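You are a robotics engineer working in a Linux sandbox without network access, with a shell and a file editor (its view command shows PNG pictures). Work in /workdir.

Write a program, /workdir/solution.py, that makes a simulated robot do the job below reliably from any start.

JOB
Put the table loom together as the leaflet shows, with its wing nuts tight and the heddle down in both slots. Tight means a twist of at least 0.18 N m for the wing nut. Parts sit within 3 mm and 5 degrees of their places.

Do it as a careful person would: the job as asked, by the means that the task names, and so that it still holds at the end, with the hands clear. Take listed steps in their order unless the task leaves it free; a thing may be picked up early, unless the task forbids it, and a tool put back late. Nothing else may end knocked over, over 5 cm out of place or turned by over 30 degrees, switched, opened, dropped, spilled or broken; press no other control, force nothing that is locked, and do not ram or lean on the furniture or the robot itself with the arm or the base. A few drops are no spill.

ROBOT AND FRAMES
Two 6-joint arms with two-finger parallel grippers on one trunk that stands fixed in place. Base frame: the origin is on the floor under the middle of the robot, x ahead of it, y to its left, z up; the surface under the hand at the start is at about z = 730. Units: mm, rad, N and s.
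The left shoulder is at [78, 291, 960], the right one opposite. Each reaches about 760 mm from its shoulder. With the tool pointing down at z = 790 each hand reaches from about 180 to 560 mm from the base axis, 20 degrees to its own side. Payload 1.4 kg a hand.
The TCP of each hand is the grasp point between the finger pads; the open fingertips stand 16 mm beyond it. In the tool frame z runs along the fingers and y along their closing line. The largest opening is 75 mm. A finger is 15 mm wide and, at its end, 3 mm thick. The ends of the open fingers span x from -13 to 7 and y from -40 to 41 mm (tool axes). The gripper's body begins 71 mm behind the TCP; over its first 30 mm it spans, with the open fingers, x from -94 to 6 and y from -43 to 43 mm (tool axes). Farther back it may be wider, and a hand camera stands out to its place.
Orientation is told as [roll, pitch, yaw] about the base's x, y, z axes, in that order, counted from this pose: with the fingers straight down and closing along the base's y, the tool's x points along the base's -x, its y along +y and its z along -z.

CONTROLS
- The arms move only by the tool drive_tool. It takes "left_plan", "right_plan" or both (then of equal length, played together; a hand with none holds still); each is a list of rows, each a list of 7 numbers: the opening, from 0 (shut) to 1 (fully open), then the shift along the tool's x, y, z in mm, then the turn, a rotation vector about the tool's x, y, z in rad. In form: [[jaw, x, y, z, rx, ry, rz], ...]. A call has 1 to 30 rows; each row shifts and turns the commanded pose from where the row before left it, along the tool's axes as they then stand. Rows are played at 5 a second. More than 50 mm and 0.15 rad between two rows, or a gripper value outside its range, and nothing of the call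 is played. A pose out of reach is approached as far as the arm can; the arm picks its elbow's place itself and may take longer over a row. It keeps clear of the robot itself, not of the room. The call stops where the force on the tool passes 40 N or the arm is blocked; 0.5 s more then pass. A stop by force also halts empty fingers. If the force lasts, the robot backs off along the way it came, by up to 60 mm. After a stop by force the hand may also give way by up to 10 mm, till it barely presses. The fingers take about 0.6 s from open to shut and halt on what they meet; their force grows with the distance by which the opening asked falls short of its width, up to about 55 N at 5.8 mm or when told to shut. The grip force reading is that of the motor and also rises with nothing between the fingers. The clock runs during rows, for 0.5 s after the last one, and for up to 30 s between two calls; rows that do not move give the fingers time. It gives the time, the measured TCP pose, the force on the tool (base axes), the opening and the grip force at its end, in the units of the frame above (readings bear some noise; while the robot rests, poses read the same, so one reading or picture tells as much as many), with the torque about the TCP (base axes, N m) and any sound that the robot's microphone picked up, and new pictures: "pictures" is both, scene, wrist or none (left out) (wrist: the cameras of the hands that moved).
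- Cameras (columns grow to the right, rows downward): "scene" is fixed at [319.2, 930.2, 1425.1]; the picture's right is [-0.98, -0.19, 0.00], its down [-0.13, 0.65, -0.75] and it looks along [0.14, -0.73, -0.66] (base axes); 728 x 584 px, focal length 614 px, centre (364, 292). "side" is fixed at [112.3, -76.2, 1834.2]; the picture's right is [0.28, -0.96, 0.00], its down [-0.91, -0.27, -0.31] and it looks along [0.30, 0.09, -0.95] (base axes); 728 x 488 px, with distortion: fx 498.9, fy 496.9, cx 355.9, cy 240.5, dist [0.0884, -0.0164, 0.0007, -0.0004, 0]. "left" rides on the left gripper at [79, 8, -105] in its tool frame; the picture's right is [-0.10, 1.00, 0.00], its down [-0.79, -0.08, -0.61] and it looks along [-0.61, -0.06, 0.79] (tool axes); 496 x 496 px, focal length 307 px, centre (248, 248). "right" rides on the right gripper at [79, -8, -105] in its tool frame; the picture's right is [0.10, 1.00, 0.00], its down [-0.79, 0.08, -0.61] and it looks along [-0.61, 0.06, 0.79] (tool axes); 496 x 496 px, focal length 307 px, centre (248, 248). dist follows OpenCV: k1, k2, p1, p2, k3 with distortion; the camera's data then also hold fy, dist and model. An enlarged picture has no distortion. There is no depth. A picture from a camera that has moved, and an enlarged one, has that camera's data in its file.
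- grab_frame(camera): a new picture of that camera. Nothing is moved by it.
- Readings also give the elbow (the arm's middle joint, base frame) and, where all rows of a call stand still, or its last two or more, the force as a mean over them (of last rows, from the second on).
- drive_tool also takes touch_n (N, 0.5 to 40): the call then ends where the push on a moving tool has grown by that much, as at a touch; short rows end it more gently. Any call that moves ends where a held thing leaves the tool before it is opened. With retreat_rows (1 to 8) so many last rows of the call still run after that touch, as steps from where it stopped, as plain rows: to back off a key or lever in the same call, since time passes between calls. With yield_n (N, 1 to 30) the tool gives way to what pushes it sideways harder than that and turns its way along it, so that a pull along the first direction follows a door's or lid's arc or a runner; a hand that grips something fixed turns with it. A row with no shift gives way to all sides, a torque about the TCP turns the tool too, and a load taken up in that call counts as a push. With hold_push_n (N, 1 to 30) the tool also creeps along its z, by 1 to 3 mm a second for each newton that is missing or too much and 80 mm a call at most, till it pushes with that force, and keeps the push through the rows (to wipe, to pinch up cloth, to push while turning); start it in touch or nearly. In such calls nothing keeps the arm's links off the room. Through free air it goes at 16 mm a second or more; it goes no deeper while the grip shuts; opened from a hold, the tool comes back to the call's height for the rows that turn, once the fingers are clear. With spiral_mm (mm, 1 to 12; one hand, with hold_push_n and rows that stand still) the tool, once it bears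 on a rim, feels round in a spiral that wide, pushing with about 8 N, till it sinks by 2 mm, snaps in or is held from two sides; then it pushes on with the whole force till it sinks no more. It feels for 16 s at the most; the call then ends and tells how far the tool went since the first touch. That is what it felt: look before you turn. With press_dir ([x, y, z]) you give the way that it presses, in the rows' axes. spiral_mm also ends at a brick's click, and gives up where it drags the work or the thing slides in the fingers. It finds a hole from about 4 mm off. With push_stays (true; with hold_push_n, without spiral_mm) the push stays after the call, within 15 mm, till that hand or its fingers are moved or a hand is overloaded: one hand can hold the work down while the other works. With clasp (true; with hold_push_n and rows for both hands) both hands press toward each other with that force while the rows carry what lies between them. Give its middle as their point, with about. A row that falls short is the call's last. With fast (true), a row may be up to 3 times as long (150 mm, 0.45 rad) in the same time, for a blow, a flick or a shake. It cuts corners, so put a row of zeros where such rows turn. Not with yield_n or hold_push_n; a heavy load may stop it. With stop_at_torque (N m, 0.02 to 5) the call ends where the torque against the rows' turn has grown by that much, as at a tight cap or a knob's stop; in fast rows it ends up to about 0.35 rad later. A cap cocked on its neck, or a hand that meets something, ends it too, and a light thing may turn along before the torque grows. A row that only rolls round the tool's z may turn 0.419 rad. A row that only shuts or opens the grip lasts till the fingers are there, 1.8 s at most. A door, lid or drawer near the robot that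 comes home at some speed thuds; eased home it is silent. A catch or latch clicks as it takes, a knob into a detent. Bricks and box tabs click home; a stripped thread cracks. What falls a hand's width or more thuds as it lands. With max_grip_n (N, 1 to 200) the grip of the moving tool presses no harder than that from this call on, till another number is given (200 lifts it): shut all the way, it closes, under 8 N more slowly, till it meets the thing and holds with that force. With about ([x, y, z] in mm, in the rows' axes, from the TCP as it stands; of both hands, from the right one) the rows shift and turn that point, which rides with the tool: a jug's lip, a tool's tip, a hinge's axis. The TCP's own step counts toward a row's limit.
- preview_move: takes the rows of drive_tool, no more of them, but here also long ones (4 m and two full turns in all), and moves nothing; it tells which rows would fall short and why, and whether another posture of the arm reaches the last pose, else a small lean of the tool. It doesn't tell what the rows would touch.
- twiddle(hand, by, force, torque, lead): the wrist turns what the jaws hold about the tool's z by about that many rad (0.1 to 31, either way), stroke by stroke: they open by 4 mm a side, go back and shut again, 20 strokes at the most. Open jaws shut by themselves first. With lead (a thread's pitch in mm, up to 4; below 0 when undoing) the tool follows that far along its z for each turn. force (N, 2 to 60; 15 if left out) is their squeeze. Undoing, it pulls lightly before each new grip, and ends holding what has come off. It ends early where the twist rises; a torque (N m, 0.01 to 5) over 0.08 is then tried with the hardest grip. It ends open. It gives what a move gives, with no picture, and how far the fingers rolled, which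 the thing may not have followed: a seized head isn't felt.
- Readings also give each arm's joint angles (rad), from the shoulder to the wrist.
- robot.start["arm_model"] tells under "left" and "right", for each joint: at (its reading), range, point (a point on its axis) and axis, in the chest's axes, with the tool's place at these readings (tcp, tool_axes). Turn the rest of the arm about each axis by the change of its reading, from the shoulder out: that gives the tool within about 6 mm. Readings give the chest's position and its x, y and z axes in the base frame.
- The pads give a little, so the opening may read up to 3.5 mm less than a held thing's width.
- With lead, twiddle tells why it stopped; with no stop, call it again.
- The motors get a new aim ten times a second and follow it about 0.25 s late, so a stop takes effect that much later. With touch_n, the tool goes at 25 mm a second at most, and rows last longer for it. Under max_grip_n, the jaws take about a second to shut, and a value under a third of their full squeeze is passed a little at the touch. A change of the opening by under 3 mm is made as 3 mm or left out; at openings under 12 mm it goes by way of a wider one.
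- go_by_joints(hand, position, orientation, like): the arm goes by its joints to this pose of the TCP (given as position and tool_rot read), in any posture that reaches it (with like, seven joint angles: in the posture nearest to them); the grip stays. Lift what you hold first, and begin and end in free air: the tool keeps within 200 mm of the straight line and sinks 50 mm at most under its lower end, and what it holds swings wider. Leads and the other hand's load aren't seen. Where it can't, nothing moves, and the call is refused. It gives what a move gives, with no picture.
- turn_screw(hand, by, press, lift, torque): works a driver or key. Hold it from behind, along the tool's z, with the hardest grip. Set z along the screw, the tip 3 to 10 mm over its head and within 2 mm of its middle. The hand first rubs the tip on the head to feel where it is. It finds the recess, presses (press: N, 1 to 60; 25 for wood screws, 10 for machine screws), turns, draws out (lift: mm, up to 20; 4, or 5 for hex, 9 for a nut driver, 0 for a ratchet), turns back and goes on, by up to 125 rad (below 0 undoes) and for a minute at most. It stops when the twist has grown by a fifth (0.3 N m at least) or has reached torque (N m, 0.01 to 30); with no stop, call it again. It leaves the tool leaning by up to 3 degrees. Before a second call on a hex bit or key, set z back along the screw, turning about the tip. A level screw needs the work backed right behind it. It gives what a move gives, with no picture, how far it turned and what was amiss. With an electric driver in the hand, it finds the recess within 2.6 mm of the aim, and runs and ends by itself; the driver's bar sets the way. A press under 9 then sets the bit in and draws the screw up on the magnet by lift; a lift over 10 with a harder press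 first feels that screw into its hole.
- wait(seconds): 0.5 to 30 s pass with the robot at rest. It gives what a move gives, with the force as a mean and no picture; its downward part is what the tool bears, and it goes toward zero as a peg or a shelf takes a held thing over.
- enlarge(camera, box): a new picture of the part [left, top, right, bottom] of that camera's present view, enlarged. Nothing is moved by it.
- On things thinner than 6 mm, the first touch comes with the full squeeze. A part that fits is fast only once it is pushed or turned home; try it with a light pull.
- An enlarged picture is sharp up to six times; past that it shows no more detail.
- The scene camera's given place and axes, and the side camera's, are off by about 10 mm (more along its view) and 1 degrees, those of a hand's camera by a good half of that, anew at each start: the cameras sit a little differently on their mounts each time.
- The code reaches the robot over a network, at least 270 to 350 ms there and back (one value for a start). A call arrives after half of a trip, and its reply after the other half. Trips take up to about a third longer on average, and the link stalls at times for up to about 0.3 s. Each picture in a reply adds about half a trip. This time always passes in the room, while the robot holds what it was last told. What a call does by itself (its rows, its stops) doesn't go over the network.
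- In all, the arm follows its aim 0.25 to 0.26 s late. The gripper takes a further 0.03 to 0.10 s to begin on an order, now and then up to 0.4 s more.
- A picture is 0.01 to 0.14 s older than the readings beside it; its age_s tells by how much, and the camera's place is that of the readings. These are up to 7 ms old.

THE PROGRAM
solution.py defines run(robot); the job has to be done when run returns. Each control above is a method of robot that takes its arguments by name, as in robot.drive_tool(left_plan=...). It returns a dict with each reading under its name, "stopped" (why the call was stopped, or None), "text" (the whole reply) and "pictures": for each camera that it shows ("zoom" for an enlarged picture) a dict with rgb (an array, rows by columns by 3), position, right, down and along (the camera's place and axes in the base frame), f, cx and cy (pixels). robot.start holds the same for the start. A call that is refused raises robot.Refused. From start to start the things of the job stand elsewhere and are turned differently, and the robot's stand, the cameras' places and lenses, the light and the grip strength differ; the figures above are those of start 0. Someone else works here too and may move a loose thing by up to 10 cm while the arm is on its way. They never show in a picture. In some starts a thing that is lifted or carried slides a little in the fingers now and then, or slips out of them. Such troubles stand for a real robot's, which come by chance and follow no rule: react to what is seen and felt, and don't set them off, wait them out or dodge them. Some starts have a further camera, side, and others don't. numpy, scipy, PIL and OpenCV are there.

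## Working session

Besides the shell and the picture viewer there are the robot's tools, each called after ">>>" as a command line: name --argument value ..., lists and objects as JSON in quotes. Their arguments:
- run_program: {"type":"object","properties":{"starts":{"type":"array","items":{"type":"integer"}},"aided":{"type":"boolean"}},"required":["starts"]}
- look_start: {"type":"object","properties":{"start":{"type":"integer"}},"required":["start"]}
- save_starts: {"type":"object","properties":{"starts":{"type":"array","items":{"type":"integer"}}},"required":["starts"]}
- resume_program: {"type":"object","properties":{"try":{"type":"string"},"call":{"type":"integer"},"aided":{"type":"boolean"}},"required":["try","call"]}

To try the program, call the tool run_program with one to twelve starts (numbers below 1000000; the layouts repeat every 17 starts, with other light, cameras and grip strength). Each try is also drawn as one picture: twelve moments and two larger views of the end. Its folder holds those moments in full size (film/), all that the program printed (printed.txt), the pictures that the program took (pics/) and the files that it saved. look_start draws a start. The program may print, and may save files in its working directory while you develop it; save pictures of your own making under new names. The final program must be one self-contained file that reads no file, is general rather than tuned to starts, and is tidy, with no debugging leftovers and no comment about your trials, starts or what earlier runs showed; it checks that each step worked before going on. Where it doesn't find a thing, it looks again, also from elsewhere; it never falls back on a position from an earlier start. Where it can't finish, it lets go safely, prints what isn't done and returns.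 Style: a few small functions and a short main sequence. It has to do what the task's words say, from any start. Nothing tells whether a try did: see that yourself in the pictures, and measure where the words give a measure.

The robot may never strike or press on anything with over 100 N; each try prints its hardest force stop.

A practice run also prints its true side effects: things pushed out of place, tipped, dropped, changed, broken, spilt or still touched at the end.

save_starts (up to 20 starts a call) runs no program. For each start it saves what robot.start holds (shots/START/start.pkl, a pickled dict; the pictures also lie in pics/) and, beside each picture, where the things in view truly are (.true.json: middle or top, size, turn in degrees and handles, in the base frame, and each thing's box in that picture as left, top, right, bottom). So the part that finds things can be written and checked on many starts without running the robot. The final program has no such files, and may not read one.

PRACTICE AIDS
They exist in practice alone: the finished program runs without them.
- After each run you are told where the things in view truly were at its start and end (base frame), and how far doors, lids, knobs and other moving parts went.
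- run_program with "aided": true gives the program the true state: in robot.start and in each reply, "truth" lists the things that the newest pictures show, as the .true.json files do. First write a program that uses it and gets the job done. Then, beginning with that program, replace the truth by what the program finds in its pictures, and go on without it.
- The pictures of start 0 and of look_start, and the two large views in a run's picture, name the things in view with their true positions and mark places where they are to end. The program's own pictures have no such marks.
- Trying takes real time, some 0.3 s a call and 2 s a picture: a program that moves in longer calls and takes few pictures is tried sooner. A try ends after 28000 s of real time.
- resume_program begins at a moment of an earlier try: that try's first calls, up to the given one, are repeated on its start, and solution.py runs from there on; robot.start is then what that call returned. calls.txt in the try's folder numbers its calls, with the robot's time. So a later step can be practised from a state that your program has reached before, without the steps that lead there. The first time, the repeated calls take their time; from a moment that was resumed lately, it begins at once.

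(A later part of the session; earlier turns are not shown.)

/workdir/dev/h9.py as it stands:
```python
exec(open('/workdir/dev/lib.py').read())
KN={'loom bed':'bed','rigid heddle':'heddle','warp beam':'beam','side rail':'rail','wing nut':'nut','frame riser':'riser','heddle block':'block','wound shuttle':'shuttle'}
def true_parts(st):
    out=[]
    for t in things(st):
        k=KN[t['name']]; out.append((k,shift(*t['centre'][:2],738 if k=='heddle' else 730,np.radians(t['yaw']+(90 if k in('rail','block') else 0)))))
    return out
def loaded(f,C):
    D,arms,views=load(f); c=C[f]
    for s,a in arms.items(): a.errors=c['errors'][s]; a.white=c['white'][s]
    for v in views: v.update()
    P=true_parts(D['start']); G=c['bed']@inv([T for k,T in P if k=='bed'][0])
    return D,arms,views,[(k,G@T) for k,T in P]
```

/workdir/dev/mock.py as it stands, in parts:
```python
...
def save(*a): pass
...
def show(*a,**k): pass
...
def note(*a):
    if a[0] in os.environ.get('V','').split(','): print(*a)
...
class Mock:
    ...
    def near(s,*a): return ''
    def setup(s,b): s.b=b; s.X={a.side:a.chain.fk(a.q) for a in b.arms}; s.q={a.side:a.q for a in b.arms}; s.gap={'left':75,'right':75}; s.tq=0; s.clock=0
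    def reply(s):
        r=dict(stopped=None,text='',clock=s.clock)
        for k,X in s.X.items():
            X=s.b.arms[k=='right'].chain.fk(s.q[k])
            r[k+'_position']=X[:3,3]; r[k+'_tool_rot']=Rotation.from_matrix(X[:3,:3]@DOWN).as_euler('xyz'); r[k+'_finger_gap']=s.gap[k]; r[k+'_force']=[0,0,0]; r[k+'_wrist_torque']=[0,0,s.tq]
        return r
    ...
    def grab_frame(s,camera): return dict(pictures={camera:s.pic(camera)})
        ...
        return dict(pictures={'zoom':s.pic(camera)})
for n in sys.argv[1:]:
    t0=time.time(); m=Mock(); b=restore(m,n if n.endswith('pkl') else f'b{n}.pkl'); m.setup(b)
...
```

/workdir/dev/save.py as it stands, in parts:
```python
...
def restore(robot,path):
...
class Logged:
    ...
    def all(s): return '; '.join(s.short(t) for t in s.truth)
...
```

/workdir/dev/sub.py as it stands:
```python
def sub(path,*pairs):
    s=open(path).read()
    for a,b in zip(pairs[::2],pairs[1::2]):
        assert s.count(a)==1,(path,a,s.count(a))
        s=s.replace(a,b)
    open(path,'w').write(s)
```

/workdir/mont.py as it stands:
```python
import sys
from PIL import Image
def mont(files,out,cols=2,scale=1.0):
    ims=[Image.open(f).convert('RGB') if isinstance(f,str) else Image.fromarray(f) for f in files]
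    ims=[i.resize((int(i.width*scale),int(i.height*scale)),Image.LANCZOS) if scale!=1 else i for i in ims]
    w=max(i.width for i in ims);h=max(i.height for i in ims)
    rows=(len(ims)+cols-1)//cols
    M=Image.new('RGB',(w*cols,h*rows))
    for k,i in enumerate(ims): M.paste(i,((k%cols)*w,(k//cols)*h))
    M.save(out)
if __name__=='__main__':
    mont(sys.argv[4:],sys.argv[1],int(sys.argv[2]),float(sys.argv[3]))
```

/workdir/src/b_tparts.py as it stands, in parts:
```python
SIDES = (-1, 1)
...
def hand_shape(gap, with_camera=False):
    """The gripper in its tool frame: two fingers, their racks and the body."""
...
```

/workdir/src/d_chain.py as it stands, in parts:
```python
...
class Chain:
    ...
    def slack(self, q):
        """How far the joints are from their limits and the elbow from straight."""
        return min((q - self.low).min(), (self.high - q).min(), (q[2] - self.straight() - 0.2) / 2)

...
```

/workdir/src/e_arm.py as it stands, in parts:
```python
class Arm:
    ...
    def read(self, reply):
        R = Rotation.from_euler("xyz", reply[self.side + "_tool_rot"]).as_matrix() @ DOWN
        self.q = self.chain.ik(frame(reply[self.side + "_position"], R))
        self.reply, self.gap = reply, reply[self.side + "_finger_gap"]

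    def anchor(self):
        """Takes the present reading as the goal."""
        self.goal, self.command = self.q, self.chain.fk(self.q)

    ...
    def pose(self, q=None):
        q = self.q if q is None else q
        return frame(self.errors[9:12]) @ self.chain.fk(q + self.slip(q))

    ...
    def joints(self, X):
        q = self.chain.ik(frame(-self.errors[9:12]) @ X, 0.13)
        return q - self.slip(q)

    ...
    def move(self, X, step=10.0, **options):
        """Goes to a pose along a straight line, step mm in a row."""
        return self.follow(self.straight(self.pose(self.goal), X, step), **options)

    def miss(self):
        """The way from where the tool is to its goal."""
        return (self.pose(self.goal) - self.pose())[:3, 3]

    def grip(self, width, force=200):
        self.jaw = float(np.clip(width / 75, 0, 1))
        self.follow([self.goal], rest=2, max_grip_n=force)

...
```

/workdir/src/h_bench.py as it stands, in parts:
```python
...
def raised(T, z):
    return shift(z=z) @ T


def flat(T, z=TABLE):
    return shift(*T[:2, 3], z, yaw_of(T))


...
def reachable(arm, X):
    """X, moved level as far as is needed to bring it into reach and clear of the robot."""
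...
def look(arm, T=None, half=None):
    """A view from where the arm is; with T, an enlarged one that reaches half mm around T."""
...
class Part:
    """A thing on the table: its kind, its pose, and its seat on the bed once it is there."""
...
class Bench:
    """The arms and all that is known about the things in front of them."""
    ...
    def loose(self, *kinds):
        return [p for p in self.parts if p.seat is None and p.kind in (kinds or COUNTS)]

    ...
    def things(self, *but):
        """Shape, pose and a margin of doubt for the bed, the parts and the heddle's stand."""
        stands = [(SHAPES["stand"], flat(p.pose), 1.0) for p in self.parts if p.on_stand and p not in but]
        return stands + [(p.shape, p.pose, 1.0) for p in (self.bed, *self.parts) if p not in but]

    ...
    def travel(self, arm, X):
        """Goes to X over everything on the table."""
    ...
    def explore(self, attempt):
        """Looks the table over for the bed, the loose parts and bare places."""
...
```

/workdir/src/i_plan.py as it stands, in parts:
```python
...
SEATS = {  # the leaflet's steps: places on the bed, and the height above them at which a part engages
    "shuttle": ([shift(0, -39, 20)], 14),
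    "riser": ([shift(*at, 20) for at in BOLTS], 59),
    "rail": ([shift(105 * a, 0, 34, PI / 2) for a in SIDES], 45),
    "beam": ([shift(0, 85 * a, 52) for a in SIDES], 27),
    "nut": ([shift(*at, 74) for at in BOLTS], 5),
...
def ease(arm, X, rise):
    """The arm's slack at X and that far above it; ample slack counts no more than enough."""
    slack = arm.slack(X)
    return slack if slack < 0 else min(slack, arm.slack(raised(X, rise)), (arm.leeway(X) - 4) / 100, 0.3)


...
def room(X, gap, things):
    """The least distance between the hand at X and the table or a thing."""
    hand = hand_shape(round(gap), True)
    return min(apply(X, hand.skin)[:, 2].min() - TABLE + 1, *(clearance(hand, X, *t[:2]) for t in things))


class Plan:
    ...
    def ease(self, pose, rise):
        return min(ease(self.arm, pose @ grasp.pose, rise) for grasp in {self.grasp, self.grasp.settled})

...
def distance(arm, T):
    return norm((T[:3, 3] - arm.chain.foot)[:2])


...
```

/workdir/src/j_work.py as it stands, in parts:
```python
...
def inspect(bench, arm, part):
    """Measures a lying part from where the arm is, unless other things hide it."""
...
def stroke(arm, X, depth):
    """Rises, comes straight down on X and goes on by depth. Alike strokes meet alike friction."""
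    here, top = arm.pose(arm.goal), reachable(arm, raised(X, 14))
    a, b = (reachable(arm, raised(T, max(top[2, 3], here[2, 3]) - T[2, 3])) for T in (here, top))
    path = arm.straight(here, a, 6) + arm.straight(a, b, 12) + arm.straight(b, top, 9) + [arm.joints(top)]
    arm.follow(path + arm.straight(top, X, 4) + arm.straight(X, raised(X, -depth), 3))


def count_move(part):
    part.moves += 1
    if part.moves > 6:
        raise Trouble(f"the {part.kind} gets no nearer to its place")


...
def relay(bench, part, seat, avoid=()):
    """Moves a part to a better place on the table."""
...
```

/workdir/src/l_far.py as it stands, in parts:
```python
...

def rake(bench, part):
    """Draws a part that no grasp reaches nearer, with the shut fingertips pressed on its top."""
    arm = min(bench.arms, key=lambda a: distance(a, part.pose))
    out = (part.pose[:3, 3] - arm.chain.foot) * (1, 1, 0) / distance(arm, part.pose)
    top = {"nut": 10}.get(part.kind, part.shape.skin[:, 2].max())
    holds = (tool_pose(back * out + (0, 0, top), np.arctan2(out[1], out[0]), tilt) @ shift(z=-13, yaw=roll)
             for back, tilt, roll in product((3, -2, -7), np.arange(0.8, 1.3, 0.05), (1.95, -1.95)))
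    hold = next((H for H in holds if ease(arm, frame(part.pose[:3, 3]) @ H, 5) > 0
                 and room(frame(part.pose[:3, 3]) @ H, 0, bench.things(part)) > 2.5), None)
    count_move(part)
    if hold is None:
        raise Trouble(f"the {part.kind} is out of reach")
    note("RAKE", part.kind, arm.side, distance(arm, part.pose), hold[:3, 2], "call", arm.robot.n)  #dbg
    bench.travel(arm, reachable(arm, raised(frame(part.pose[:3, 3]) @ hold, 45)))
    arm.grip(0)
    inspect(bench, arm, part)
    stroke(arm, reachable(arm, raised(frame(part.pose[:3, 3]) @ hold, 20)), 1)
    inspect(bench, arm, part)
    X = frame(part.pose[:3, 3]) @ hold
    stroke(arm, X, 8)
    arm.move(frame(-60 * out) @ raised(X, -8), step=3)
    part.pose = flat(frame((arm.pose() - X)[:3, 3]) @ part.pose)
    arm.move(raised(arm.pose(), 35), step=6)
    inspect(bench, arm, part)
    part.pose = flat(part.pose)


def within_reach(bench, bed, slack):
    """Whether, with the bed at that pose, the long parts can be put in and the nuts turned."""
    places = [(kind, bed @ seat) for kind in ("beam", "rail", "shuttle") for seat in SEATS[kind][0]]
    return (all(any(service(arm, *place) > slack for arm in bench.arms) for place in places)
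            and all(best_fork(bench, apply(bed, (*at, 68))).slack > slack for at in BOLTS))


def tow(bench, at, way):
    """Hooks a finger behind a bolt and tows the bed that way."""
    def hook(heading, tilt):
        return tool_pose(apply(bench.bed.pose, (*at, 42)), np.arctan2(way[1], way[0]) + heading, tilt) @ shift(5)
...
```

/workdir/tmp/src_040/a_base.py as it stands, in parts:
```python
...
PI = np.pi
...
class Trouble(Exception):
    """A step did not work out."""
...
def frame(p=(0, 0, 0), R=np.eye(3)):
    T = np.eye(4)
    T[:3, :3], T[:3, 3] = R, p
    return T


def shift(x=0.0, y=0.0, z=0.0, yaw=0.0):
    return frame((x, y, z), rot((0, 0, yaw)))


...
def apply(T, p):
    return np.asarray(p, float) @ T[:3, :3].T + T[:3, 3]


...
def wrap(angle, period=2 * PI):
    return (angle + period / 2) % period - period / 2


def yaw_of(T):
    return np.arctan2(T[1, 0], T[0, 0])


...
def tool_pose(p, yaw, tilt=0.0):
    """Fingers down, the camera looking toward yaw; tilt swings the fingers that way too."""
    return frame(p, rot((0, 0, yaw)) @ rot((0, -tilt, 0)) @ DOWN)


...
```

View /workdir/tmp/a.png

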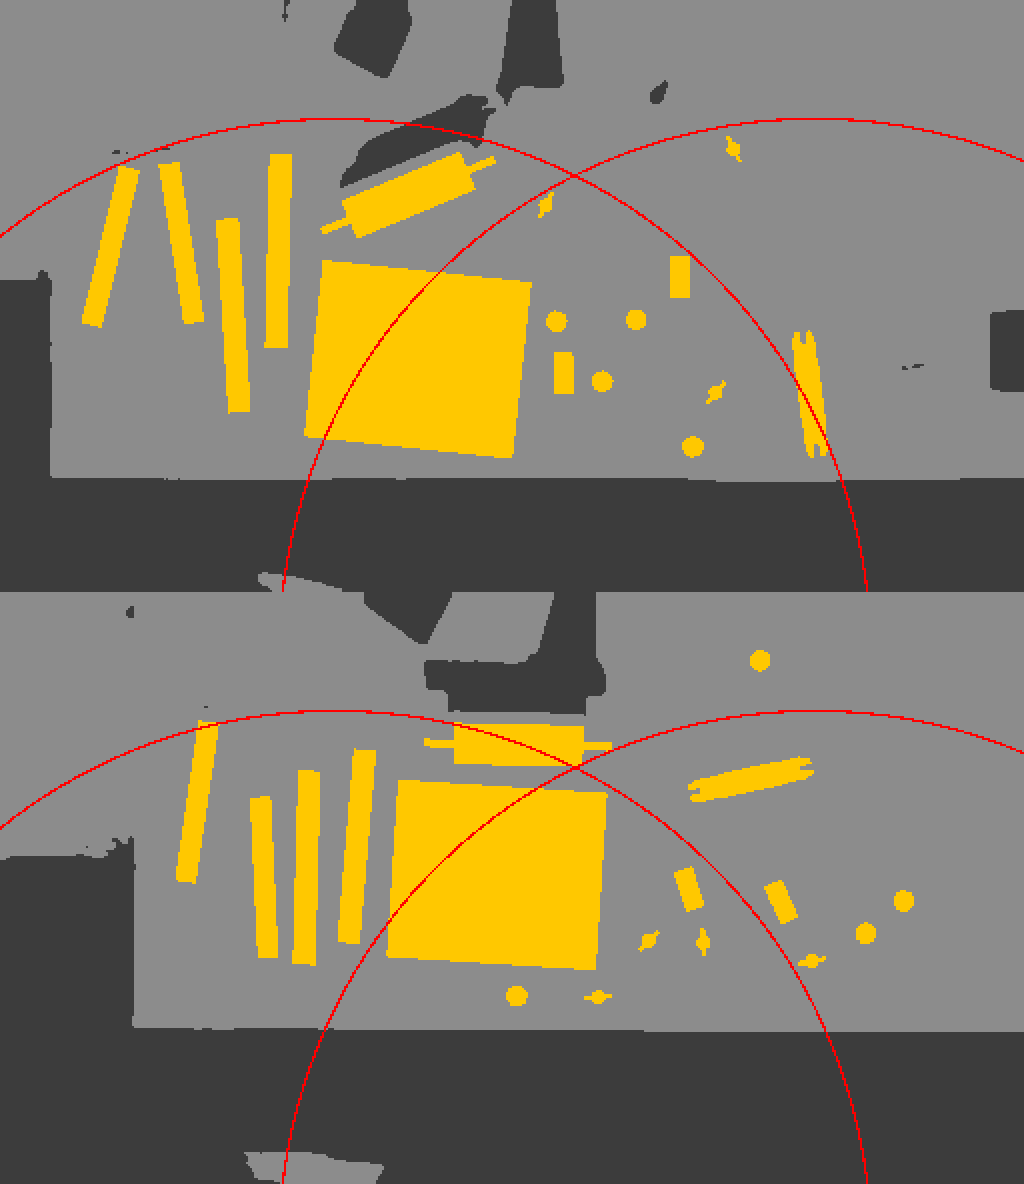

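```bash
cd /workdir; grep "found\|spare" runs/041_start1700/notes.txt | grep nut; grep END runs/041_start1700/notes.txt; python - <<'EOF'
from PIL import Image
a=Image.open('/workdir/start0/pics/000_side.png').convert('RGB'); b=Image.open('/workdir/start0/pics/000_scene.png').convert('RGB')
W=Image.new('RGB',(1456,584)); W.paste(a,(0,0)); W.paste(b,(728,0)); W.save('/workdir/tmp/a.png')
EOF
```

```text
found nut [ 698. -202.  730.] 0.33
found nut [ 391. -175.  730.] 0.26
found nut [626.  37. 730.] 0.25
found nut [ 760. -101.  730.] 0.24
END bed[427, 194, 770] -96/0; riser[474, 21, 737] 82/0; riser[318, -149, 737] 143/0; riser[478, -78, 737] -104/0; riser[400, -36, 737] -21/0; rail[574, 489, 746] -81/0; rail[569, 577, 746] -104/0; beam[563, 369, 741] -1/0; beam[482, 424, 741] 4/0; block[411, 13, 751] 89/0; block[531, -130, 751] -89/0; heddle[638, 207, 783] -67/8; shuttle[383, -288, 739] -173/0; nut[619, 37, 739] 157/0; nut[755, -104, 739] 136/0; nut[385, -177, 739] -39/0
```

View /workdir/tmp/a.png

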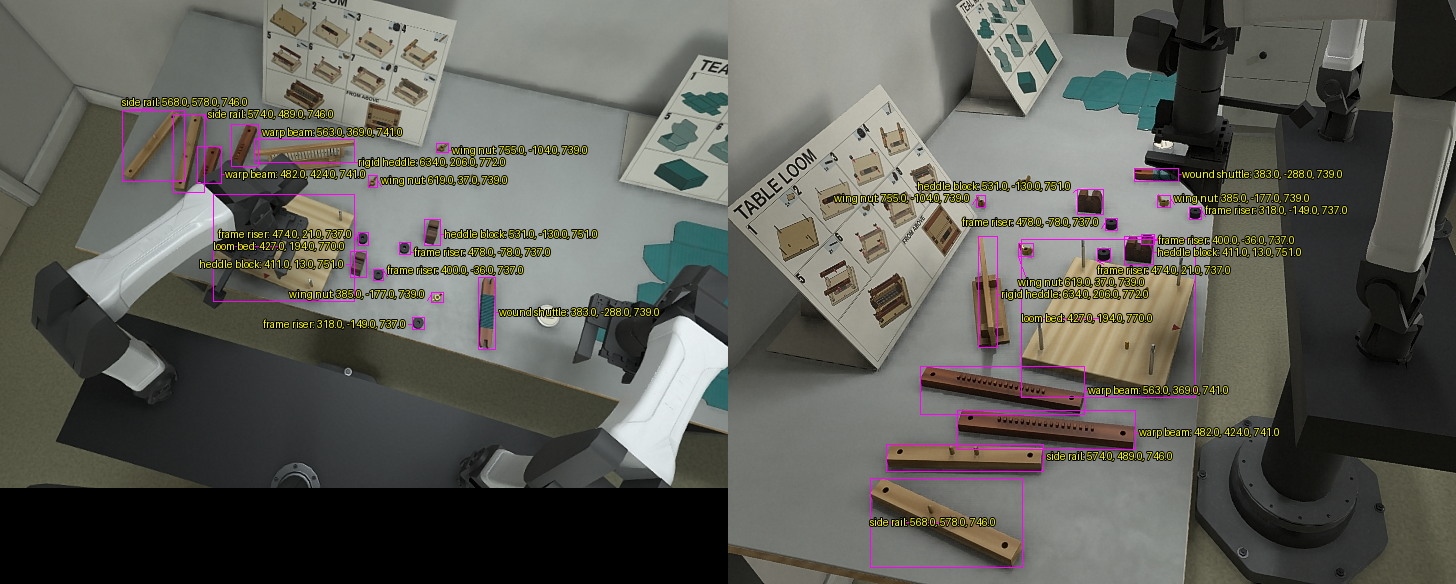

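```bash
cd /workdir; cat > tmp/rk.py <<'EOF'
exec(open('/workdir/dev/h9.py').read()); exec(open('/workdir/dev/save.py').read())
b=restore(None,'tmp/b13.pkl'); arm=b.arms[1]; arm.errors[:]=0
H=hand_shape(0,True)
for phi in (0,0.15,0.3,0.45,0.6,0.8):
  for roll in (0,0.5,-0.5,0.9,-0.9,1.2,-1.2,1.57,-1.57,1.95,-1.95):
    best=None
    for tilt in np.arange(0.6,1.3,0.025):
        X=tool_pose((0,0,0),phi,tilt)@shift(z=-14.7,yaw=roll)
        tips=min(apply(X,s)[:,2].min() for s in H.solids[:2]); X=raised(X,-tips)
        low=min(apply(X,s)[:,2].min() for s in H.solids[2:])
        if low<3: continue
        for d in range(790,600,-1):
            if arm.slack(frame((arm.chain.foot[0]+d,arm.chain.foot[1],730))@X)>0: break
        if best is None or d>best[0]: best=(d,round(tilt,2),round(low),arm.joints(frame((arm.chain.foot[0]+d,arm.chain.foot[1],730))@X)[3:].round(2))
    print(phi,roll,best)
EOF
python tmp/rk.py
```

```text
0 0 (705, np.float64(0.9), 5, array([ 0.26,  1.57, -0.  ]))
0 0.5 (707, np.float64(0.9), 6, array([0.24, 1.54, 0.48]))
0 -0.5 (707, np.float64(0.9), 6, array([ 0.24,  1.6 , -0.48]))
0 0.9 (728, np.float64(1.0), 5, array([0.09, 1.52, 0.87]))
0 -0.9 (728, np.float64(1.0), 5, array([ 0.1 ,  1.62, -0.87]))
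0 1.2 (732, np.float64(1.0), 5, array([0.07, 1.51, 1.16]))
0 -1.2 (732, np.float64(1.0), 5, array([ 0.07,  1.63, -1.16]))
0 1.57 (738, np.float64(1.0), 3, array([0.04, 1.51, 1.53]))
0 -1.57 (738, np.float64(1.0), 3, array([ 0.04,  1.63, -1.53]))
0 1.95 (715, np.float64(0.75), 3, array([0.37, 1.52, 1.9 ]))
0 -1.95 (715, np.float64(0.75), 3, array([ 0.37,  1.62, -1.9 ]))
0.15 0 (703, np.float64(0.9), 5, array([ 0.27,  1.43, -0.11]))
0.15 0.5 (701, np.float64(0.9), 6, array([0.25, 1.4 , 0.36]))
0.15 -0.5 (709, np.float64(0.9), 6, array([ 0.25,  1.46, -0.59]))
0.15 0.9 (719, np.float64(1.0), 5, array([0.1 , 1.37, 0.77]))
0.15 -0.9 (732, np.float64(1.0), 5, array([ 0.09,  1.46, -0.97]))
0.15 1.2 (722, np.float64(1.0), 5, array([0.08, 1.36, 1.06]))
0.15 -1.2 (738, np.float64(1.0), 5, array([ 0.08,  1.47, -1.26]))
0.15 1.57 (727, np.float64(1.0), 3, array([0.05, 1.35, 1.43]))
0.15 -1.57 (744, np.float64(1.0), 3, array([ 0.04,  1.47, -1.63]))
0.15 1.95 (705, np.float64(0.75), 3, array([0.39, 1.4 , 1.76]))
0.15 -1.95 (720, np.float64(0.75), 3, array([ 0.36,  1.49, -2.03]))
0.3 0 (697, np.float64(0.9), 5, array([ 0.29,  1.29, -0.23]))
0.3 0.5 (692, np.float64(0.9), 6, array([0.29, 1.27, 0.25]))
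0.3 -0.5 (707, np.float64(0.9), 6, array([ 0.27,  1.32, -0.71]))
0.3 0.9 (707, np.float64(1.0), 5, array([0.15, 1.22, 0.66]))
0.3 -0.9 (732, np.float64(1.0), 5, array([ 0.12,  1.31, -1.07]))
0.3 1.2 (708, np.float64(1.0), 5, array([0.12, 1.2 , 0.95]))
0.3 -1.2 (739, np.float64(1.0), 5, array([ 0.1 ,  1.31, -1.37]))
0.3 1.57 (712, np.float64(1.0), 3, array([0.09, 1.2 , 1.32]))
0.3 -1.57 (745, np.float64(1.0), 3, array([ 0.06,  1.32, -1.74]))
0.3 1.95 (690, np.float64(0.75), 3, array([0.41, 1.28, 1.62]))
0.3 -1.95 (601, np.float64(0.6), 17, array([ 0.05,  1.41, -2.19]))
0.45 0 (688, np.float64(0.9), 5, array([ 0.34,  1.16, -0.35]))
0.45 0.5 (679, np.float64(0.9), 6, array([0.35, 1.13, 0.12]))
0.45 -0.5 (701, np.float64(0.9), 6, array([ 0.32,  1.18, -0.83]))
0.45 0.9 (690, np.float64(1.0), 5, array([0.2 , 1.07, 0.54]))
0.45 -0.9 (727, np.float64(1.0), 5, array([ 0.15,  1.16, -1.19]))
0.45 1.2 (690, np.float64(1.0), 5, array([0.19, 1.06, 0.83]))
0.45 -1.2 (735, np.float64(1.0), 5, array([ 0.14,  1.16, -1.48]))
0.45 1.57 (693, np.float64(1.0), 3, array([0.16, 1.05, 1.19]))
0.45 -1.57 (741, np.float64(1.0), 3, array([ 0.1 ,  1.16, -1.85]))
0.45 1.95 (672, np.float64(0.75), 3, array([0.48, 1.17, 1.47]))
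0.45 -1.95 (601, np.float64(0.6), 17, array([ 0.1 ,  1.31, -2.35]))
0.6 0 (675, np.float64(0.9), 5, array([ 0.42,  1.03, -0.49]))
0.6 0.5 (662, np.float64(0.9), 6, array([ 0.42,  1.01, -0.02]))
0.6 -0.5 (691, np.float64(0.9), 6, array([ 0.39,  1.05, -0.97]))
0.6 0.9 (669, np.float64(1.0), 5, array([0.27, 0.94, 0.41]))
0.6 -0.9 (718, np.float64(1.0), 5, array([ 0.23,  1.01, -1.31]))
0.6 1.2 (668, np.float64(1.0), 5, array([0.27, 0.92, 0.69]))
0.6 -1.2 (726, np.float64(1.0), 5, array([ 0.21,  1.01, -1.61]))
0.6 1.57 (669, np.float64(1.0), 3, array([0.24, 0.91, 1.05]))
0.6 -1.57 (732, np.float64(1.0), 3, array([ 0.18,  1.01, -1.99]))
0.6 1.95 (650, np.float64(0.75), 3, array([0.56, 1.06, 1.31]))
0.6 -1.95 (601, np.float64(0.6), 17, array([ 0.18,  1.21, -2.52]))
0.8 0 (651, np.float64(0.9), 5, array([ 0.55,  0.88, -0.71]))
0.8 0.5 (634, np.float64(0.9), 6, array([ 0.56,  0.87, -0.24]))
0.8 -0.5 (670, np.float64(0.9), 6, array([ 0.51,  0.9 , -1.19]))
0.8 0.9 (636, np.float64(1.0), 5, array([0.44, 0.78, 0.19]))
0.8 -0.9 (697, np.float64(1.0), 5, array([ 0.37,  0.83, -1.53]))
0.8 1.2 (632, np.float64(1.0), 5, array([0.44, 0.76, 0.47]))
0.8 -1.2 (705, np.float64(1.0), 5, array([ 0.35,  0.83, -1.83]))
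0.8 1.57 (631, np.float64(1.0), 3, array([0.42, 0.75, 0.82]))
0.8 -1.57 (601, np.float64(0.6), 20, array([ 0.38,  1.12, -2.36]))
0.8 1.95 (615, np.float64(0.75), 3, array([0.7 , 0.95, 1.07]))
0.8 -1.95 (601, np.float64(0.6), 17, array([ 0.35,  1.11, -2.77]))
```

```bash
cd /workdir; cat > tmp/e1.py <<'EOF'
s=open('src/l_far.py').read()
a=s.index('def rake('); b=s.index('def within_reach')
new='''def rake(bench, part):
    """Draws a part that no grasp reaches nearer, with the flat of the shut fingers laid on its top."""
    def laid(hold):
        return frame(part.pose[:3, 3] + (0, 0, part.shape.skin[:, 2].max() + 8.5)) @ hold

    arm = min(bench.arms, key=lambda a: distance(a, part.pose))
    heading = np.arctan2(*(part.pose[:3, 3] - arm.chain.foot)[1::-1])
    holds = (tool_pose((0, 0, 0), heading + 0.3 * side, tilt) @ shift(8 - back / 3, 0, 5 - back, 0)
             for back, tilt, side in [])
    holds = (tool_pose((0, 0, 0), heading + 0.3 * side, tilt) @ shift(yaw=-side * PI / 2) @ shift(8 - back / 3, 0, 5 - back)
             for back, tilt, side in product((0, 3, 6, 9), np.arange(1.25, 0.9, -0.025), SIDES))
    hold = next((H for H in holds if ease(arm, laid(H), 5) > -0.01 and room(laid(H), 0, bench.things(part)) > 6), None)
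    count_move(part)
    if hold is None:
        raise Trouble(f"the {part.kind} is out of reach")
    note("RAKE", part.kind, arm.side, distance(arm, part.pose), hold[:3, 2], hold[:3, 3], arm.slack(laid(hold)), "call", arm.robot.n)  #dbg
    bench.travel(arm, reachable(arm, raised(laid(hold), 50)))
    arm.grip(0)
    inspect(bench, arm, part)
    stroke(arm, reachable(arm, raised(laid(hold), 28)), 8)
    inspect(bench, arm, part)
    X = frame(np.clip(arm.miss(), -9, 9)) @ laid(hold)
    note("lag", arm.miss())  #dbg
    stroke(arm, X, 5)
    note("laid", (arm.pose() - laid(hold))[:3, 3], "F", arm.reply[arm.side + "_force"]); show(look(arm), [(part.shape, part.pose)])  #dbg
    askew = wrap(yaw_of(part.pose) - heading, PI) * (part.kind == "nut")  # drawn across its wings, a nut tips over
    way = heading + askew - np.clip(askew, -0.25, 0.25)
    arm.move(shift(-75 * np.cos(way), -75 * np.sin(way), -5) @ X, step=3)
    note("drawn", (arm.pose() - laid(hold))[:3, 3], "F", arm.reply[arm.side + "_force"]); show(look(arm), [(part.shape, part.pose)])  #dbg
    part.pose = flat(frame((arm.pose() - laid(hold))[:3, 3]) @ part.pose)
    arm.move(raised(arm.pose(), 40), step=6)
    note("TRUE", arm.robot.all())  #dbg
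    inspect(bench, arm, part)
    part.pose = flat(part.pose)


'''
new=new.replace('''    holds = (tool_pose((0, 0, 0), heading + 0.3 * side, tilt) @ shift(8 - back / 3, 0, 5 - back, 0)
             for back, tilt, side in [])
''','')
open('src/l_far.py','w').write(s[:a]+new+s[b:])
EOF
python tmp/e1.py; cat > tmp/rake_main.py <<'EOF'


def run(robot):
    robot = Logged(robot)
    bench = Bench(robot)
    try:
        bench.explore(0)
        save(bench, f"bench{robot.n}.pkl")
        part = max(bench.loose("nut", "riser"), key=lambda p: min(distance(a, p.pose) for a in bench.arms))
        for _ in range(3):
            relay(bench, part, SEATS[part.kind][0][0])
            robot.grab_frame(camera="scene"); note("NOW", part.pose[:2, 3], robot.near(part.pose, part.kind))
            if distance(bench.arms[1], part.pose) < 560:
                break
    except Trouble as trouble:
        note("TROUBLE", trouble, "call", robot.n, robot.all())
    robot.grab_frame(camera="scene"); note("END", robot.all())
EOF
./build.sh dev/save.py; sed -i 's/def near(s,\*a): return .."*/&\n    def all(s): return ""/' dev/mock.py; grep -n "def all" dev/mock.py; V=RAKE,laid,drawn,PLAN python dev/mock.py 13 | grep -A6 RAKE | head -20; cat > tmp/m0.py <<'EOF'
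exec(open('/workdir/dev/mock.py').read().split('for n in sys.argv')[0])
m=Mock(); b=restore(m,'b0.pkl'); m.setup(b)
for a in b.arms: a.read(m.reply()); a.anchor()
p=Part('nut',shift(758,-102,730,np.radians(136))); b.parts.append(p)
relay(b,p,SEATS['nut'][0][0]); print(p.pose[:2,3]); relay(b,p,SEATS['nut'][0][0]); print(p.pose[:2,3])
EOF
V=RAKE,laid,drawn,PLAN python tmp/m0.py
```

```text
24:    def all(s): return ""
RAKE riser right 736.1171993971545 [ 0.87 -0.18 -0.45] [ 6.    6.91 -2.27] 0.1401304321558061 call 207
laid [-0.19  0.88 -5.19] F [0, 0, 0]
drawn [-74.81  -6.14  -4.37] F [0, 0, 0]
PLAN riser right [ 718. -238.] [ 360. -140.  730.] 1.125 1.6224905489357944 call 222 t 6385.222577571869
PLAN riser left [ 360. -140.] [554. 197. 750.] 0.44999999999999996 0.6409226321326189 call 242 t 6385.431838512421
PLAN rail left [522. 389.] [469. 202. 764.] 0.0 0.04304477572100808 call 268 t 6385.964053153992
PLAN rail left [616. 472.] [456.  -7. 764.] 1.2 1.2273641757930887 call 287 t 6386.254431009293
RAKE nut right 725.3216010681055 [ 0.77  0.5  -0.39] [ 8.23 -4.19 -1.93] 0.15656324285532533 call 0
laid [-0.02 -0.21 -5.11] F [0, 0, 0]
drawn [-65.34  37.63  -4.34] F [0, 0, 0]
[692.66 -64.37]
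PLAN nut right [693. -64.] [320.  40. 730.] 2.47707963267949 2.4671656107562407 call 15 t 6403.119900941849
[320.12  40.52]
```

```bash
cd /workdir; cat > tmp/e1.py <<'EOF'
exec(open('dev/sub.py').read())
sub('src/l_far.py','''    holds = (tool_pose((0, 0, 0), heading + 0.3 * side, tilt) @ shift(yaw=-side * PI / 2) @ shift(8 - back / 3, 0, 5 - back)
             for back, tilt, side in product((0, 3, 6, 9), np.arange(1.25, 0.9, -0.025), SIDES))
    hold = next((H for H in holds if ease(arm, laid(H), 5) > -0.01 and room(laid(H), 0, bench.things(part)) > 6), None)
    count_move(part)
    if hold is None:
''','''    hold = max((tool_pose((0, 0, 0), heading + 0.3 * side, tilt) @ shift(yaw=-side * PI / 2) @ shift(8, 0, 5)
                for tilt, side in product(np.arange(0.9, 1.3, 0.025), SIDES)), key=worth)
    count_move(part)
    if worth(hold) < -5:
''','''
    arm = min(bench.arms, key=lambda a: distance(a, part.pose))
    heading''','''
    def worth(hold):
        return min(100 * arm.slack(laid(hold)), room(laid(hold), 0, bench.things(part)) - 3)

    arm = min(bench.arms, key=lambda a: distance(a, part.pose))
    heading''','arm.slack(laid(hold)), "call"','arm.slack(laid(hold)), worth(hold), "call"')
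EOF
python tmp/e1.py; ./build.sh dev/save.py; V=RAKE python dev/mock.py 13;V=RAKE,laid,drawn,PLAN python tmp/m0.py; ./build.sh dev/save.py tmp/rake_main.py
```

```text
RAKE riser right 736.1171993971545 [ 0.84 -0.18 -0.52] [ 5.83  6.95 -2.6 ] 0.09107763365250096 7.7813425004633245 call 207
The loom is put together.
13 calls 709 rows 5611 37 s
RAKE nut right 725.3216010681055 [ 0.74  0.48 -0.48] [ 8.05 -4.31 -2.38] 0.11152205435792076 9.656519879052553 call 0
laid [-0.01 -0.21 -5.09] F [0, 0, 0]
drawn [-65.35  37.62  -4.33] F [0, 0, 0]
[692.65 -64.38]
PLAN nut right [693. -64.] [320.  40. 730.] 2.47707963267949 2.466954181696999 call 15 t 6470.989529132843
[320.12  40.53]
```

>>> run_program --starts '[1700,1717,1734,1713,1730,1747]' --aided true

```text
start 1700: the program ran to its end; ended at 168 s after 58 calls; force stops 0; side effects: none; picture: runs/042_start1700/film.png
truly, at the start (base frame, mm): loom bed middle [427.0, 194.0, 770.0], turned -96.0 degrees; frame riser middle [474.0, 21.0, 737.0], turned 82.0 degrees; frame riser middle [318.0, -149.0, 737.0], turned 143.0 degrees; frame riser middle [478.0, -78.0, 737.0], turned -104.0 degrees; frame riser middle [400.0, -36.0, 737.0], turned -21.0 degrees; side rail middle [574.0, 489.0, 746.0], turned -81.0 degrees; side rail middle [569.0, 577.0, 746.0], turned -104.0 degrees; warp beam middle [563.0, 369.0, 741.0], turned -1.0 degrees; warp beam middle [482.0, 424.0, 741.0], turned 4.0 degrees; heddle block middle [411.0, 13.0, 751.0], turned 89.0 degrees; heddle block middle [531.0, -130.0, 751.0], turned -89.0 degrees; rigid heddle middle [634.0, 206.0, 772.0], turned -67.0 degrees; wound shuttle middle [383.0, -288.0, 739.0], turned -173.0 degrees; wing nut middle [619.0, 37.0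, 739.0], turned 157.0 degrees; wing nut middle [755.0, -104.0, 739.0], turned 136.0 degrees; wing nut middle [385.0, -177.0, 739.0], turned -39.0 degrees
truly, at the end (base frame, mm): loom bed middle [427.0, 194.0, 770.0], turned -96.0 degrees; frame riser middle [474.0, 21.0, 737.0], turned 82.0 degrees; frame riser middle [318.0, -149.0, 737.0], turned 143.0 degrees; frame riser middle [478.0, -78.0, 737.0], turned -104.0 degrees; frame riser middle [400.0, -36.0, 737.0], turned -21.0 degrees; side rail middle [574.0, 489.0, 746.0], turned -81.0 degrees; side rail middle [569.0, 577.0, 746.0], turned -104.0 degrees; warp beam middle [563.0, 369.0, 741.0], turned -1.0 degrees; warp beam middle [482.0, 424.0, 741.0], turned 4.0 degrees; heddle block middle [411.0, 13.0, 751.0], turned 89.0 degrees; heddle block middle [531.0, -130.0, 751.0], turned -89.0 degrees; rigid heddle middle [634.0, 206.0, 772.0], turned -67.0 degrees; wound shuttle middle [383.0, -288.0, 739.0], turned -173.0 degrees; wing nut middle [619.0, 37.0, 739.0], turned 157.0 degrees; wing nut middle [755.0, -104.0, 739.0], turned 136.0 degrees; wing nut middle [385.0, -177.0, 739.0], turned -39.0 degrees

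start 1717: the program ran to its end; ended at 191 s after 68 calls; force stops 0; side effects: none; picture: runs/042_start1717/film.png
truly, at the start (base frame, mm): loom bed middle [427.0, 194.0, 770.0], turned -96.0 degrees; frame riser middle [474.0, 21.0, 737.0], turned 82.0 degrees; frame riser middle [318.0, -149.0, 737.0], turned 143.0 degrees; frame riser middle [478.0, -78.0, 737.0], turned -104.0 degrees; frame riser middle [400.0, -36.0, 737.0], turned -21.0 degrees; side rail middle [574.0, 489.0, 746.0], turned -81.0 degrees; side rail middle [569.0, 577.0, 746.0], turned -104.0 degrees; warp beam middle [563.0, 369.0, 741.0], turned -1.0 degrees; warp beam middle [482.0, 424.0, 741.0], turned 4.0 degrees; heddle block middle [411.0, 13.0, 751.0], turned 89.0 degrees; heddle block middle [531.0, -130.0, 751.0], turned -89.0 degrees; rigid heddle middle [634.0, 206.0, 772.0], turned -67.0 degrees; wound shuttle middle [383.0, -288.0, 739.0], turned -173.0 degrees; wing nut middle [619.0, 37.0, 739.0], turned 157.0 degrees; wing nut middle [755.0, -104.0, 739.0], turned 136.0 degrees; wing nut middle [385.0, -177.0, 739.0], turned -39.0 degrees
truly, at the end (base frame, mm): loom bed middle [427.0, 194.0, 770.0], turned -96.0 degrees; frame riser middle [474.0, 21.0, 737.0], turned 82.0 degrees; frame riser middle [318.0, -149.0, 737.0], turned 143.0 degrees; frame riser middle [478.0, -78.0, 737.0], turned -104.0 degrees; frame riser middle [400.0, -36.0, 737.0], turned -21.0 degrees; side rail middle [574.0, 489.0, 746.0], turned -81.0 degrees; side rail middle [569.0, 577.0, 746.0], turned -104.0 degrees; warp beam middle [563.0, 369.0, 741.0], turned -1.0 degrees; warp beam middle [482.0, 424.0, 741.0], turned 4.0 degrees; heddle block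 middle [411.0, 13.0, 751.0], turned 89.0 degrees; heddle block middle [531.0, -130.0, 751.0], turned -89.0 degrees; rigid heddle middle [634.0, 206.0, 772.0], turned -67.0 degrees; wound shuttle middle [383.0, -288.0, 739.0], turned -173.0 degrees; wing nut middle [619.0, 37.0, 739.0], turned 157.0 degrees; wing nut middle [725.0, -105.0, 736.0], turned 84.0 degrees; wing nut middle [385.0, -177.0, 739.0], turned -39.0 degrees

start 1734: the program ran to its end; ended at 186 s after 68 calls; force stops 0; side effects: none; picture: runs/042_start1734/film.png
truly, at the start (base frame, mm): loom bed middle [427.0, 194.0, 770.0], turned -96.0 degrees; frame riser middle [474.0, 21.0, 737.0], turned 82.0 degrees; frame riser middle [318.0, -149.0, 737.0], turned 143.0 degrees; frame riser middle [478.0, -78.0, 737.0], turned -104.0 degrees; frame riser middle [400.0, -36.0, 737.0], turned -21.0 degrees; side rail middle [574.0, 489.0, 746.0], turned -81.0 degrees; side rail middle [568.0, 578.0, 746.0], turned -103.0 degrees; warp beam middle [563.0, 369.0, 741.0], turned -1.0 degrees; warp beam middle [482.0, 424.0, 741.0], turned 4.0 degrees; heddle block middle [411.0, 13.0, 751.0], turned 89.0 degrees; heddle block middle [531.0, -130.0, 751.0], turned -89.0 degrees; rigid heddle middle [634.0, 206.0, 772.0], turned -67.0 degrees; wound shuttle middle [383.0, -288.0, 739.0], turned -173.0 degrees; wing nut middle [619.0, 37.0, 739.0], turned 157.0 degrees; wing nut middle [755.0, -104.0, 739.0], turned 136.0 degrees; wing nut middle [385.0, -177.0, 739.0], turned -39.0 degrees
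truly, at the end (base frame, mm): loom bed middle [427.0, 194.0, 770.0], turned -96.0 degrees; frame riser middle [474.0, 21.0, 737.0], turned 82.0 degrees; frame riser middle [318.0, -149.0, 737.0], turned 143.0 degrees; frame riser middle [478.0, -78.0, 737.0], turned -104.0 degrees; frame riser middle [400.0, -36.0, 737.0], turned -21.0 degrees; side rail middle [574.0, 489.0, 746.0], turned -81.0 degrees; side rail middle [568.0, 578.0, 746.0], turned -103.0 degrees; warp beam middle [563.0, 369.0, 741.0], turned -1.0 degrees; warp beam middle [482.0, 424.0, 741.0], turned 4.0 degrees; heddle block middle [411.0, 13.0, 751.0], turned 89.0 degrees; heddle block middle [531.0, -130.0, 751.0], turned -89.0 degrees; rigid heddle middle [634.0, 206.0, 772.0], turned -67.0 degrees; wound shuttle middle [383.0, -288.0, 739.0], turned -173.0 degrees; wing nut middle [619.0, 37.0, 739.0], turned 157.0 degrees; wing nut middle [726.0, -105.0, 736.0], turned 85.0 degrees; wing nut middle [385.0, -177.0, 739.0], turned -39.0 degrees

start 1713: the program ran to its end; ended at 244 s after 92 calls; force stops 0; side effects: none; picture: runs/042_start1713/film.png
truly, at the start (base frame, mm): loom bed middle [522.0, 100.0, 770.0], turned -93.0 degrees; frame riser middle [492.0, -408.0, 737.0], turned 33.0 degrees; frame riser middle [452.0, -360.0, 737.0], turned -83.0 degrees; frame riser middle [373.0, 74.0, 737.0], turned -139.0 degrees; frame riser middle [794.0, -228.0, 737.0], turned 78.0 degrees; side rail middle [518.0, 391.0, 746.0], turned -87.0 degrees; side rail middle [613.0, 474.0, 746.0], turned -98.0 degrees; warp beam middle [558.0, 273.0, 741.0], turned -4.0 degrees; warp beam middle [531.0, 337.0, 741.0], turned -2.0 degrees; heddle block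 middle [489.0, -256.0, 751.0], turned 114.0 degrees; heddle block middle [504.0, -141.0, 751.0], turned -72.0 degrees; rigid heddle middle [689.0, 73.0, 772.0], turned -91.0 degrees; wound shuttle middle [644.0, -217.0, 739.0], turned -77.0 degrees; wing nut middle [371.0, -29.0, 739.0], turned -86.0 degrees; wing nut middle [442.0, -91.0, 739.0], turned 131.0 degrees; wing nut middle [418.0, -293.0, 739.0], turned -80.0 degrees
truly, at the end (base frame, mm): loom bed middle [522.0, 100.0, 770.0], turned -93.0 degrees; frame riser middle [492.0, -408.0, 737.0], turned 33.0 degrees; frame riser middle [452.0, -360.0, 737.0], turned -83.0 degrees; frame riser middle [373.0, 74.0, 737.0], turned -139.0 degrees; frame riser middle [382.0, 144.0, 737.0], turned 66.0 degrees; side rail middle [518.0, 391.0, 746.0], turned -87.0 degrees; side rail middle [613.0, 474.0, 746.0], turned -98.0 degrees; warp beam middle [558.0, 273.0, 741.0], turned -4.0 degrees; warp beam middle [531.0, 337.0, 741.0], turned -2.0 degrees; heddle block middle [489.0, -256.0, 751.0], turned 114.0 degrees; heddle block middle [504.0, -141.0, 751.0], turned -72.0 degrees; rigid heddle middle [689.0, 73.0, 772.0], turned -91.0 degrees; wound shuttle middle [630.0, -217.0, 739.0], turned -83.0 degrees; wing nut middle [371.0, -29.0, 739.0], turned -86.0 degrees; wing nut middle [442.0, -91.0, 739.0], turned 131.0 degrees; wing nut middle [418.0, -293.0, 739.0], turned -80.0 degrees

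start 1730: the program ran to its end; ended at 239 s after 92 calls; force stops 0; side effects: none; picture: runs/042_start1730/film.png
truly, at the start (base frame, mm): loom bed middle [522.0, 100.0, 770.0], turned -93.0 degrees; frame riser middle [492.0, -408.0, 737.0], turned 33.0 degrees; frame riser middle [452.0, -360.0, 737.0], turned -83.0 degrees; frame riser middle [373.0, 74.0, 737.0], turned -139.0 degrees; frame riser middle [794.0, -228.0, 737.0], turned 78.0 degrees; side rail middle [518.0, 391.0, 746.0], turned -87.0 degrees; side rail middle [613.0, 474.0, 746.0], turned -98.0 degrees; warp beam middle [558.0, 273.0, 741.0], turned -4.0 degrees; warp beam middle [531.0, 337.0, 741.0], turned -2.0 degrees; heddle block middle [489.0, -256.0, 751.0], turned 114.0 degrees; heddle block middle [504.0, -141.0, 751.0], turned -72.0 degrees; rigid heddle middle [689.0, 73.0, 772.0], turned -91.0 degrees; wound shuttle middle [644.0, -217.0, 739.0], turned -77.0 degrees; wing nut middle [371.0, -29.0, 739.0], turned -86.0 degrees; wing nut middle [442.0, -91.0, 739.0], turned 131.0 degrees; wing nut middle [418.0, -293.0, 739.0], turned -80.0 degrees
truly, at the end (base frame, mm): loom bed middle [522.0, 100.0, 770.0], turned -93.0 degrees; frame riser middle [492.0, -408.0, 737.0], turned 33.0 degrees; frame riser middle [452.0, -360.0, 737.0], turned -83.0 degrees; frame riser middle [373.0, 74.0, 737.0], turned -139.0 degrees; frame riser middle [381.0, 145.0, 737.0], turned 75.0 degrees; side rail middle [518.0, 391.0, 746.0], turned -87.0 degrees; side rail middle [613.0, 474.0, 746.0], turned -98.0 degrees; warp beam middle [558.0, 273.0, 741.0], turned -4.0 degrees; warp beam middle [531.0, 337.0, 741.0], turned -2.0 degrees; heddle block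 middle [489.0, -256.0, 751.0], turned 114.0 degrees; heddle block middle [504.0, -141.0, 751.0], turned -72.0 degrees; rigid heddle middle [689.0, 73.0, 772.0], turned -91.0 degrees; wound shuttle middle [612.0, -226.0, 739.0], turned -58.0 degrees; wing nut middle [371.0, -29.0, 739.0], turned -86.0 degrees; wing nut middle [442.0, -91.0, 739.0], turned 131.0 degrees; wing nut middle [418.0, -293.0, 739.0], turned -80.0 degrees

start 1747: the program ran to its end; ended at 246 s after 92 calls; force stops 0; side effects: none; picture: runs/042_start1747/film.png
truly, at the start (base frame, mm): loom bed middle [522.0, 100.0, 770.0], turned -93.0 degrees; frame riser middle [492.0, -408.0, 737.0], turned 33.0 degrees; frame riser middle [452.0, -360.0, 737.0], turned -83.0 degrees; frame riser middle [373.0, 74.0, 737.0], turned -139.0 degrees; frame riser middle [794.0, -228.0, 737.0], turned 78.0 degrees; side rail middle [518.0, 391.0, 746.0], turned -87.0 degrees; side rail middle [613.0, 474.0, 746.0], turned -98.0 degrees; warp beam middle [558.0, 273.0, 741.0], turned -4.0 degrees; warp beam middle [531.0, 337.0, 741.0], turned -2.0 degrees; heddle block middle [489.0, -256.0, 751.0], turned 114.0 degrees; heddle block middle [504.0, -141.0, 751.0], turned -72.0 degrees; rigid heddle middle [689.0, 73.0, 772.0], turned -91.0 degrees; wound shuttle middle [644.0, -217.0, 739.0], turned -77.0 degrees; wing nut middle [371.0, -29.0, 739.0], turned -86.0 degrees; wing nut middle [442.0, -91.0, 739.0], turned 131.0 degrees; wing nut middle [418.0, -293.0, 739.0], turned -80.0 degrees
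truly, at the end (base frame, mm): loom bed middle [522.0, 100.0, 770.0], turned -93.0 degrees; frame riser middle [492.0, -408.0, 737.0], turned 33.0 degrees; frame riser middle [452.0, -360.0, 737.0], turned -83.0 degrees; frame riser middle [373.0, 74.0, 737.0], turned -139.0 degrees; frame riser middle [383.0, 148.0, 737.0], turned 77.0 degrees; side rail middle [518.0, 391.0, 746.0], turned -87.0 degrees; side rail middle [613.0, 474.0, 746.0], turned -98.0 degrees; warp beam middle [558.0, 273.0, 741.0], turned -4.0 degrees; warp beam middle [531.0, 337.0, 741.0], turned -2.0 degrees; heddle block middle [489.0, -256.0, 751.0], turned 114.0 degrees; heddle block middle [504.0, -141.0, 751.0], turned -72.0 degrees; rigid heddle middle [689.0, 73.0, 772.0], turned -91.0 degrees; wound shuttle middle [624.0, -218.0, 739.0], turned -86.0 degrees; wing nut middle [371.0, -29.0, 739.0], turned -86.0 degrees; wing nut middle [442.0, -91.0, 739.0], turned 131.0 degrees; wing nut middle [418.0, -293.0, 739.0], turned -80.0 degrees
```

```bash
cd /workdir; for s in 1700 1717 1734 1713 1730; do echo == $s; sed -n '/RAKE/,$p' runs/042_start$s/notes.txt | grep -v "show\|^END\|   bed\|held" | sed -E 's/bed\[.*(nut\[7[^;]*|riser\[7[^;]*).*/\1/' | cut -c1-200 | head -24; done; cd runs; python ../mont.py ../tmp/a.png 4 0.75 042_start1700/show_00[1-4].jpg 042_start1717/show_00[1-8].jpg
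```

```text
== 1700
RAKE nut right 727.34 [ 0.74  0.48 -0.48] [ 8.05 -4.3  -2.38] 0.09 8.62 call 50
inspect nut [-3.57 -5.27 -0.08] 88.78 0.17 0.12
TROUBLE the nut is not where it should be call 57 nut[755, -104, 739] 136/0
== 1717
RAKE nut right 724.0 [ 0.73  0.47 -0.5 ] [ 7.97 -4.38 -2.49] 0.11 11.15 call 50
inspect nut [ -3.92   4.27 -10.68] -3.09 0.72 0.62
inspect nut [-0.2   0.11  0.63] -0.13 0.74 0.6
lag [-0.58 -1.73 -4.43]
laid [ 3.74 -0.7  -0.19] F [-7.8, -1.5, 3.0]
drawn [-63.09  34.14  -9.13] F [6.2, 2.2, -3.7]
TRUE nut[725, -105, 736] 84/96
inspect nut [-0.49 -4.33 -3.45] -3.39 0.07 0.02
TROUBLE the nut is not where it should be call 67 nut[725, -105, 736] 84/96
== 1734
RAKE nut right 724.49 [ 0.73  0.47 -0.5 ] [ 7.99 -4.36 -2.49] 0.1 10.34 call 50
inspect nut [ -3.44   2.78 -10.24] -3.42 0.71 0.59
inspect nut [-0.17  0.06  0.81] -0.1 0.74 0.58
lag [-0.54  0.32 -2.43]
laid [ 1.59  1.23 -0.37] F [-6.8, -2.8, 4.4]
drawn [-65.38  35.57 -10.18] F [3.0, 0.6, -0.4]
TRUE nut[726, -105, 736] 85/96
inspect nut [ 3.09 -3.7  -2.51] -6.34 0.08 0.02
TROUBLE the nut is not where it should be call 67 nut[726, -105, 736] 85/96
== 1713
RAKE riser right 741.56 [ 0.86 -0.18 -0.48] [ 5.97  6.9  -2.38] 0.06 5.65 call 52
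inspect riser [-4.35  1.57 -7.02] -3.5 0.73 0.56
inspect riser [-0.68  0.61 -0.68] -2.95 0.67 0.47
lag [ 0.18  1.1  -2.19]
laid [3.12 2.33 0.4 ] F [-9.0, -1.0, 3.0]
drawn [-67.52  -4.64   5.09] F [4.4, 0.1, -1.2]
TRUE riser[746, -233, 737] 81/0
inspect riser [18.07 -1.04 -3.79] 3.15 0.58 0.58
NOW [ 742.91 -238.17] ['riser[743, -234, 737] 81/0']
PLAN riser right [ 743. -238.] [380. 140. 730.] 1.32 1.19 call 70 t 6673.64
inspect riser [ 1.11 -3.56 -6.56] -0.52 0.73 0.59
hidden riser
at grasp [-0.46  0.54 -1.82] [-0.74  0.58 -1.81] F [-5.9, 0.6, 0.5]
gripped 22.4 24.0
lifted 22.4
down [ 1.4   5.09  1.7   0.48 -0.62  0.14] F [-1.6, -3.5, 3.0]
inspect riser [1.41 1.58 4.15] 0.6 0.66 0.58
TRUE ['riser[382, 144, 737] 66/0']
NOW [382.78 146.67] ['riser[382, 144, 737] 66/0']
== 1730
RAKE riser right 742.28 [ 0.81  0.33 -0.48] [ 7.11 -5.73 -2.38] 0.06 5.52 call 52
inspect riser [-3.08  1.15 -8.91] 3.23 0.69 0.56
inspect riser [-0.43  0.6  -0.37] 13.18 0.7 0.56
lag [-3.69 -0.9  -6.63]
laid [ 1.67  0.48 -0.04] F [-8.8, -0.9, 3.5]
drawn [-67.95  -5.93   5.54] F [4.8, 0.9, -1.9]
TRUE riser[734, -233, 737] 77/0
inspect riser [ 3.6  -0.75 -4.39] -1.3 0.71 0.59
NOW [ 731.86 -238.  ] ['riser[730, -234, 737] 78/0']
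PLAN riser right [ 732. -238.] [380. 140. 730.] 1.32 1.06 call 70 t 6663.79
inspect riser [-0.62 -0.66 -8.03] -12.45 0.69 0.54
hidden riser
at grasp [ 1.07 -0.63 -0.84] [-1.56  0.45 -1.46] F [-5.7, -0.4, 3.1]
gripped 22.1 24.0
lifted 22.1
down [ 3.48  4.97  2.27  0.93 -0.63 -0.07] F [-1.3, -4.1, 3.4]
inspect riser [-0.48  2.14  3.49] 2.25 0.66 0.54
TRUE ['riser[381, 145, 737] 75/0']
NOW [383.  147.1] ['riser[381, 145, 737] 75/0']
```

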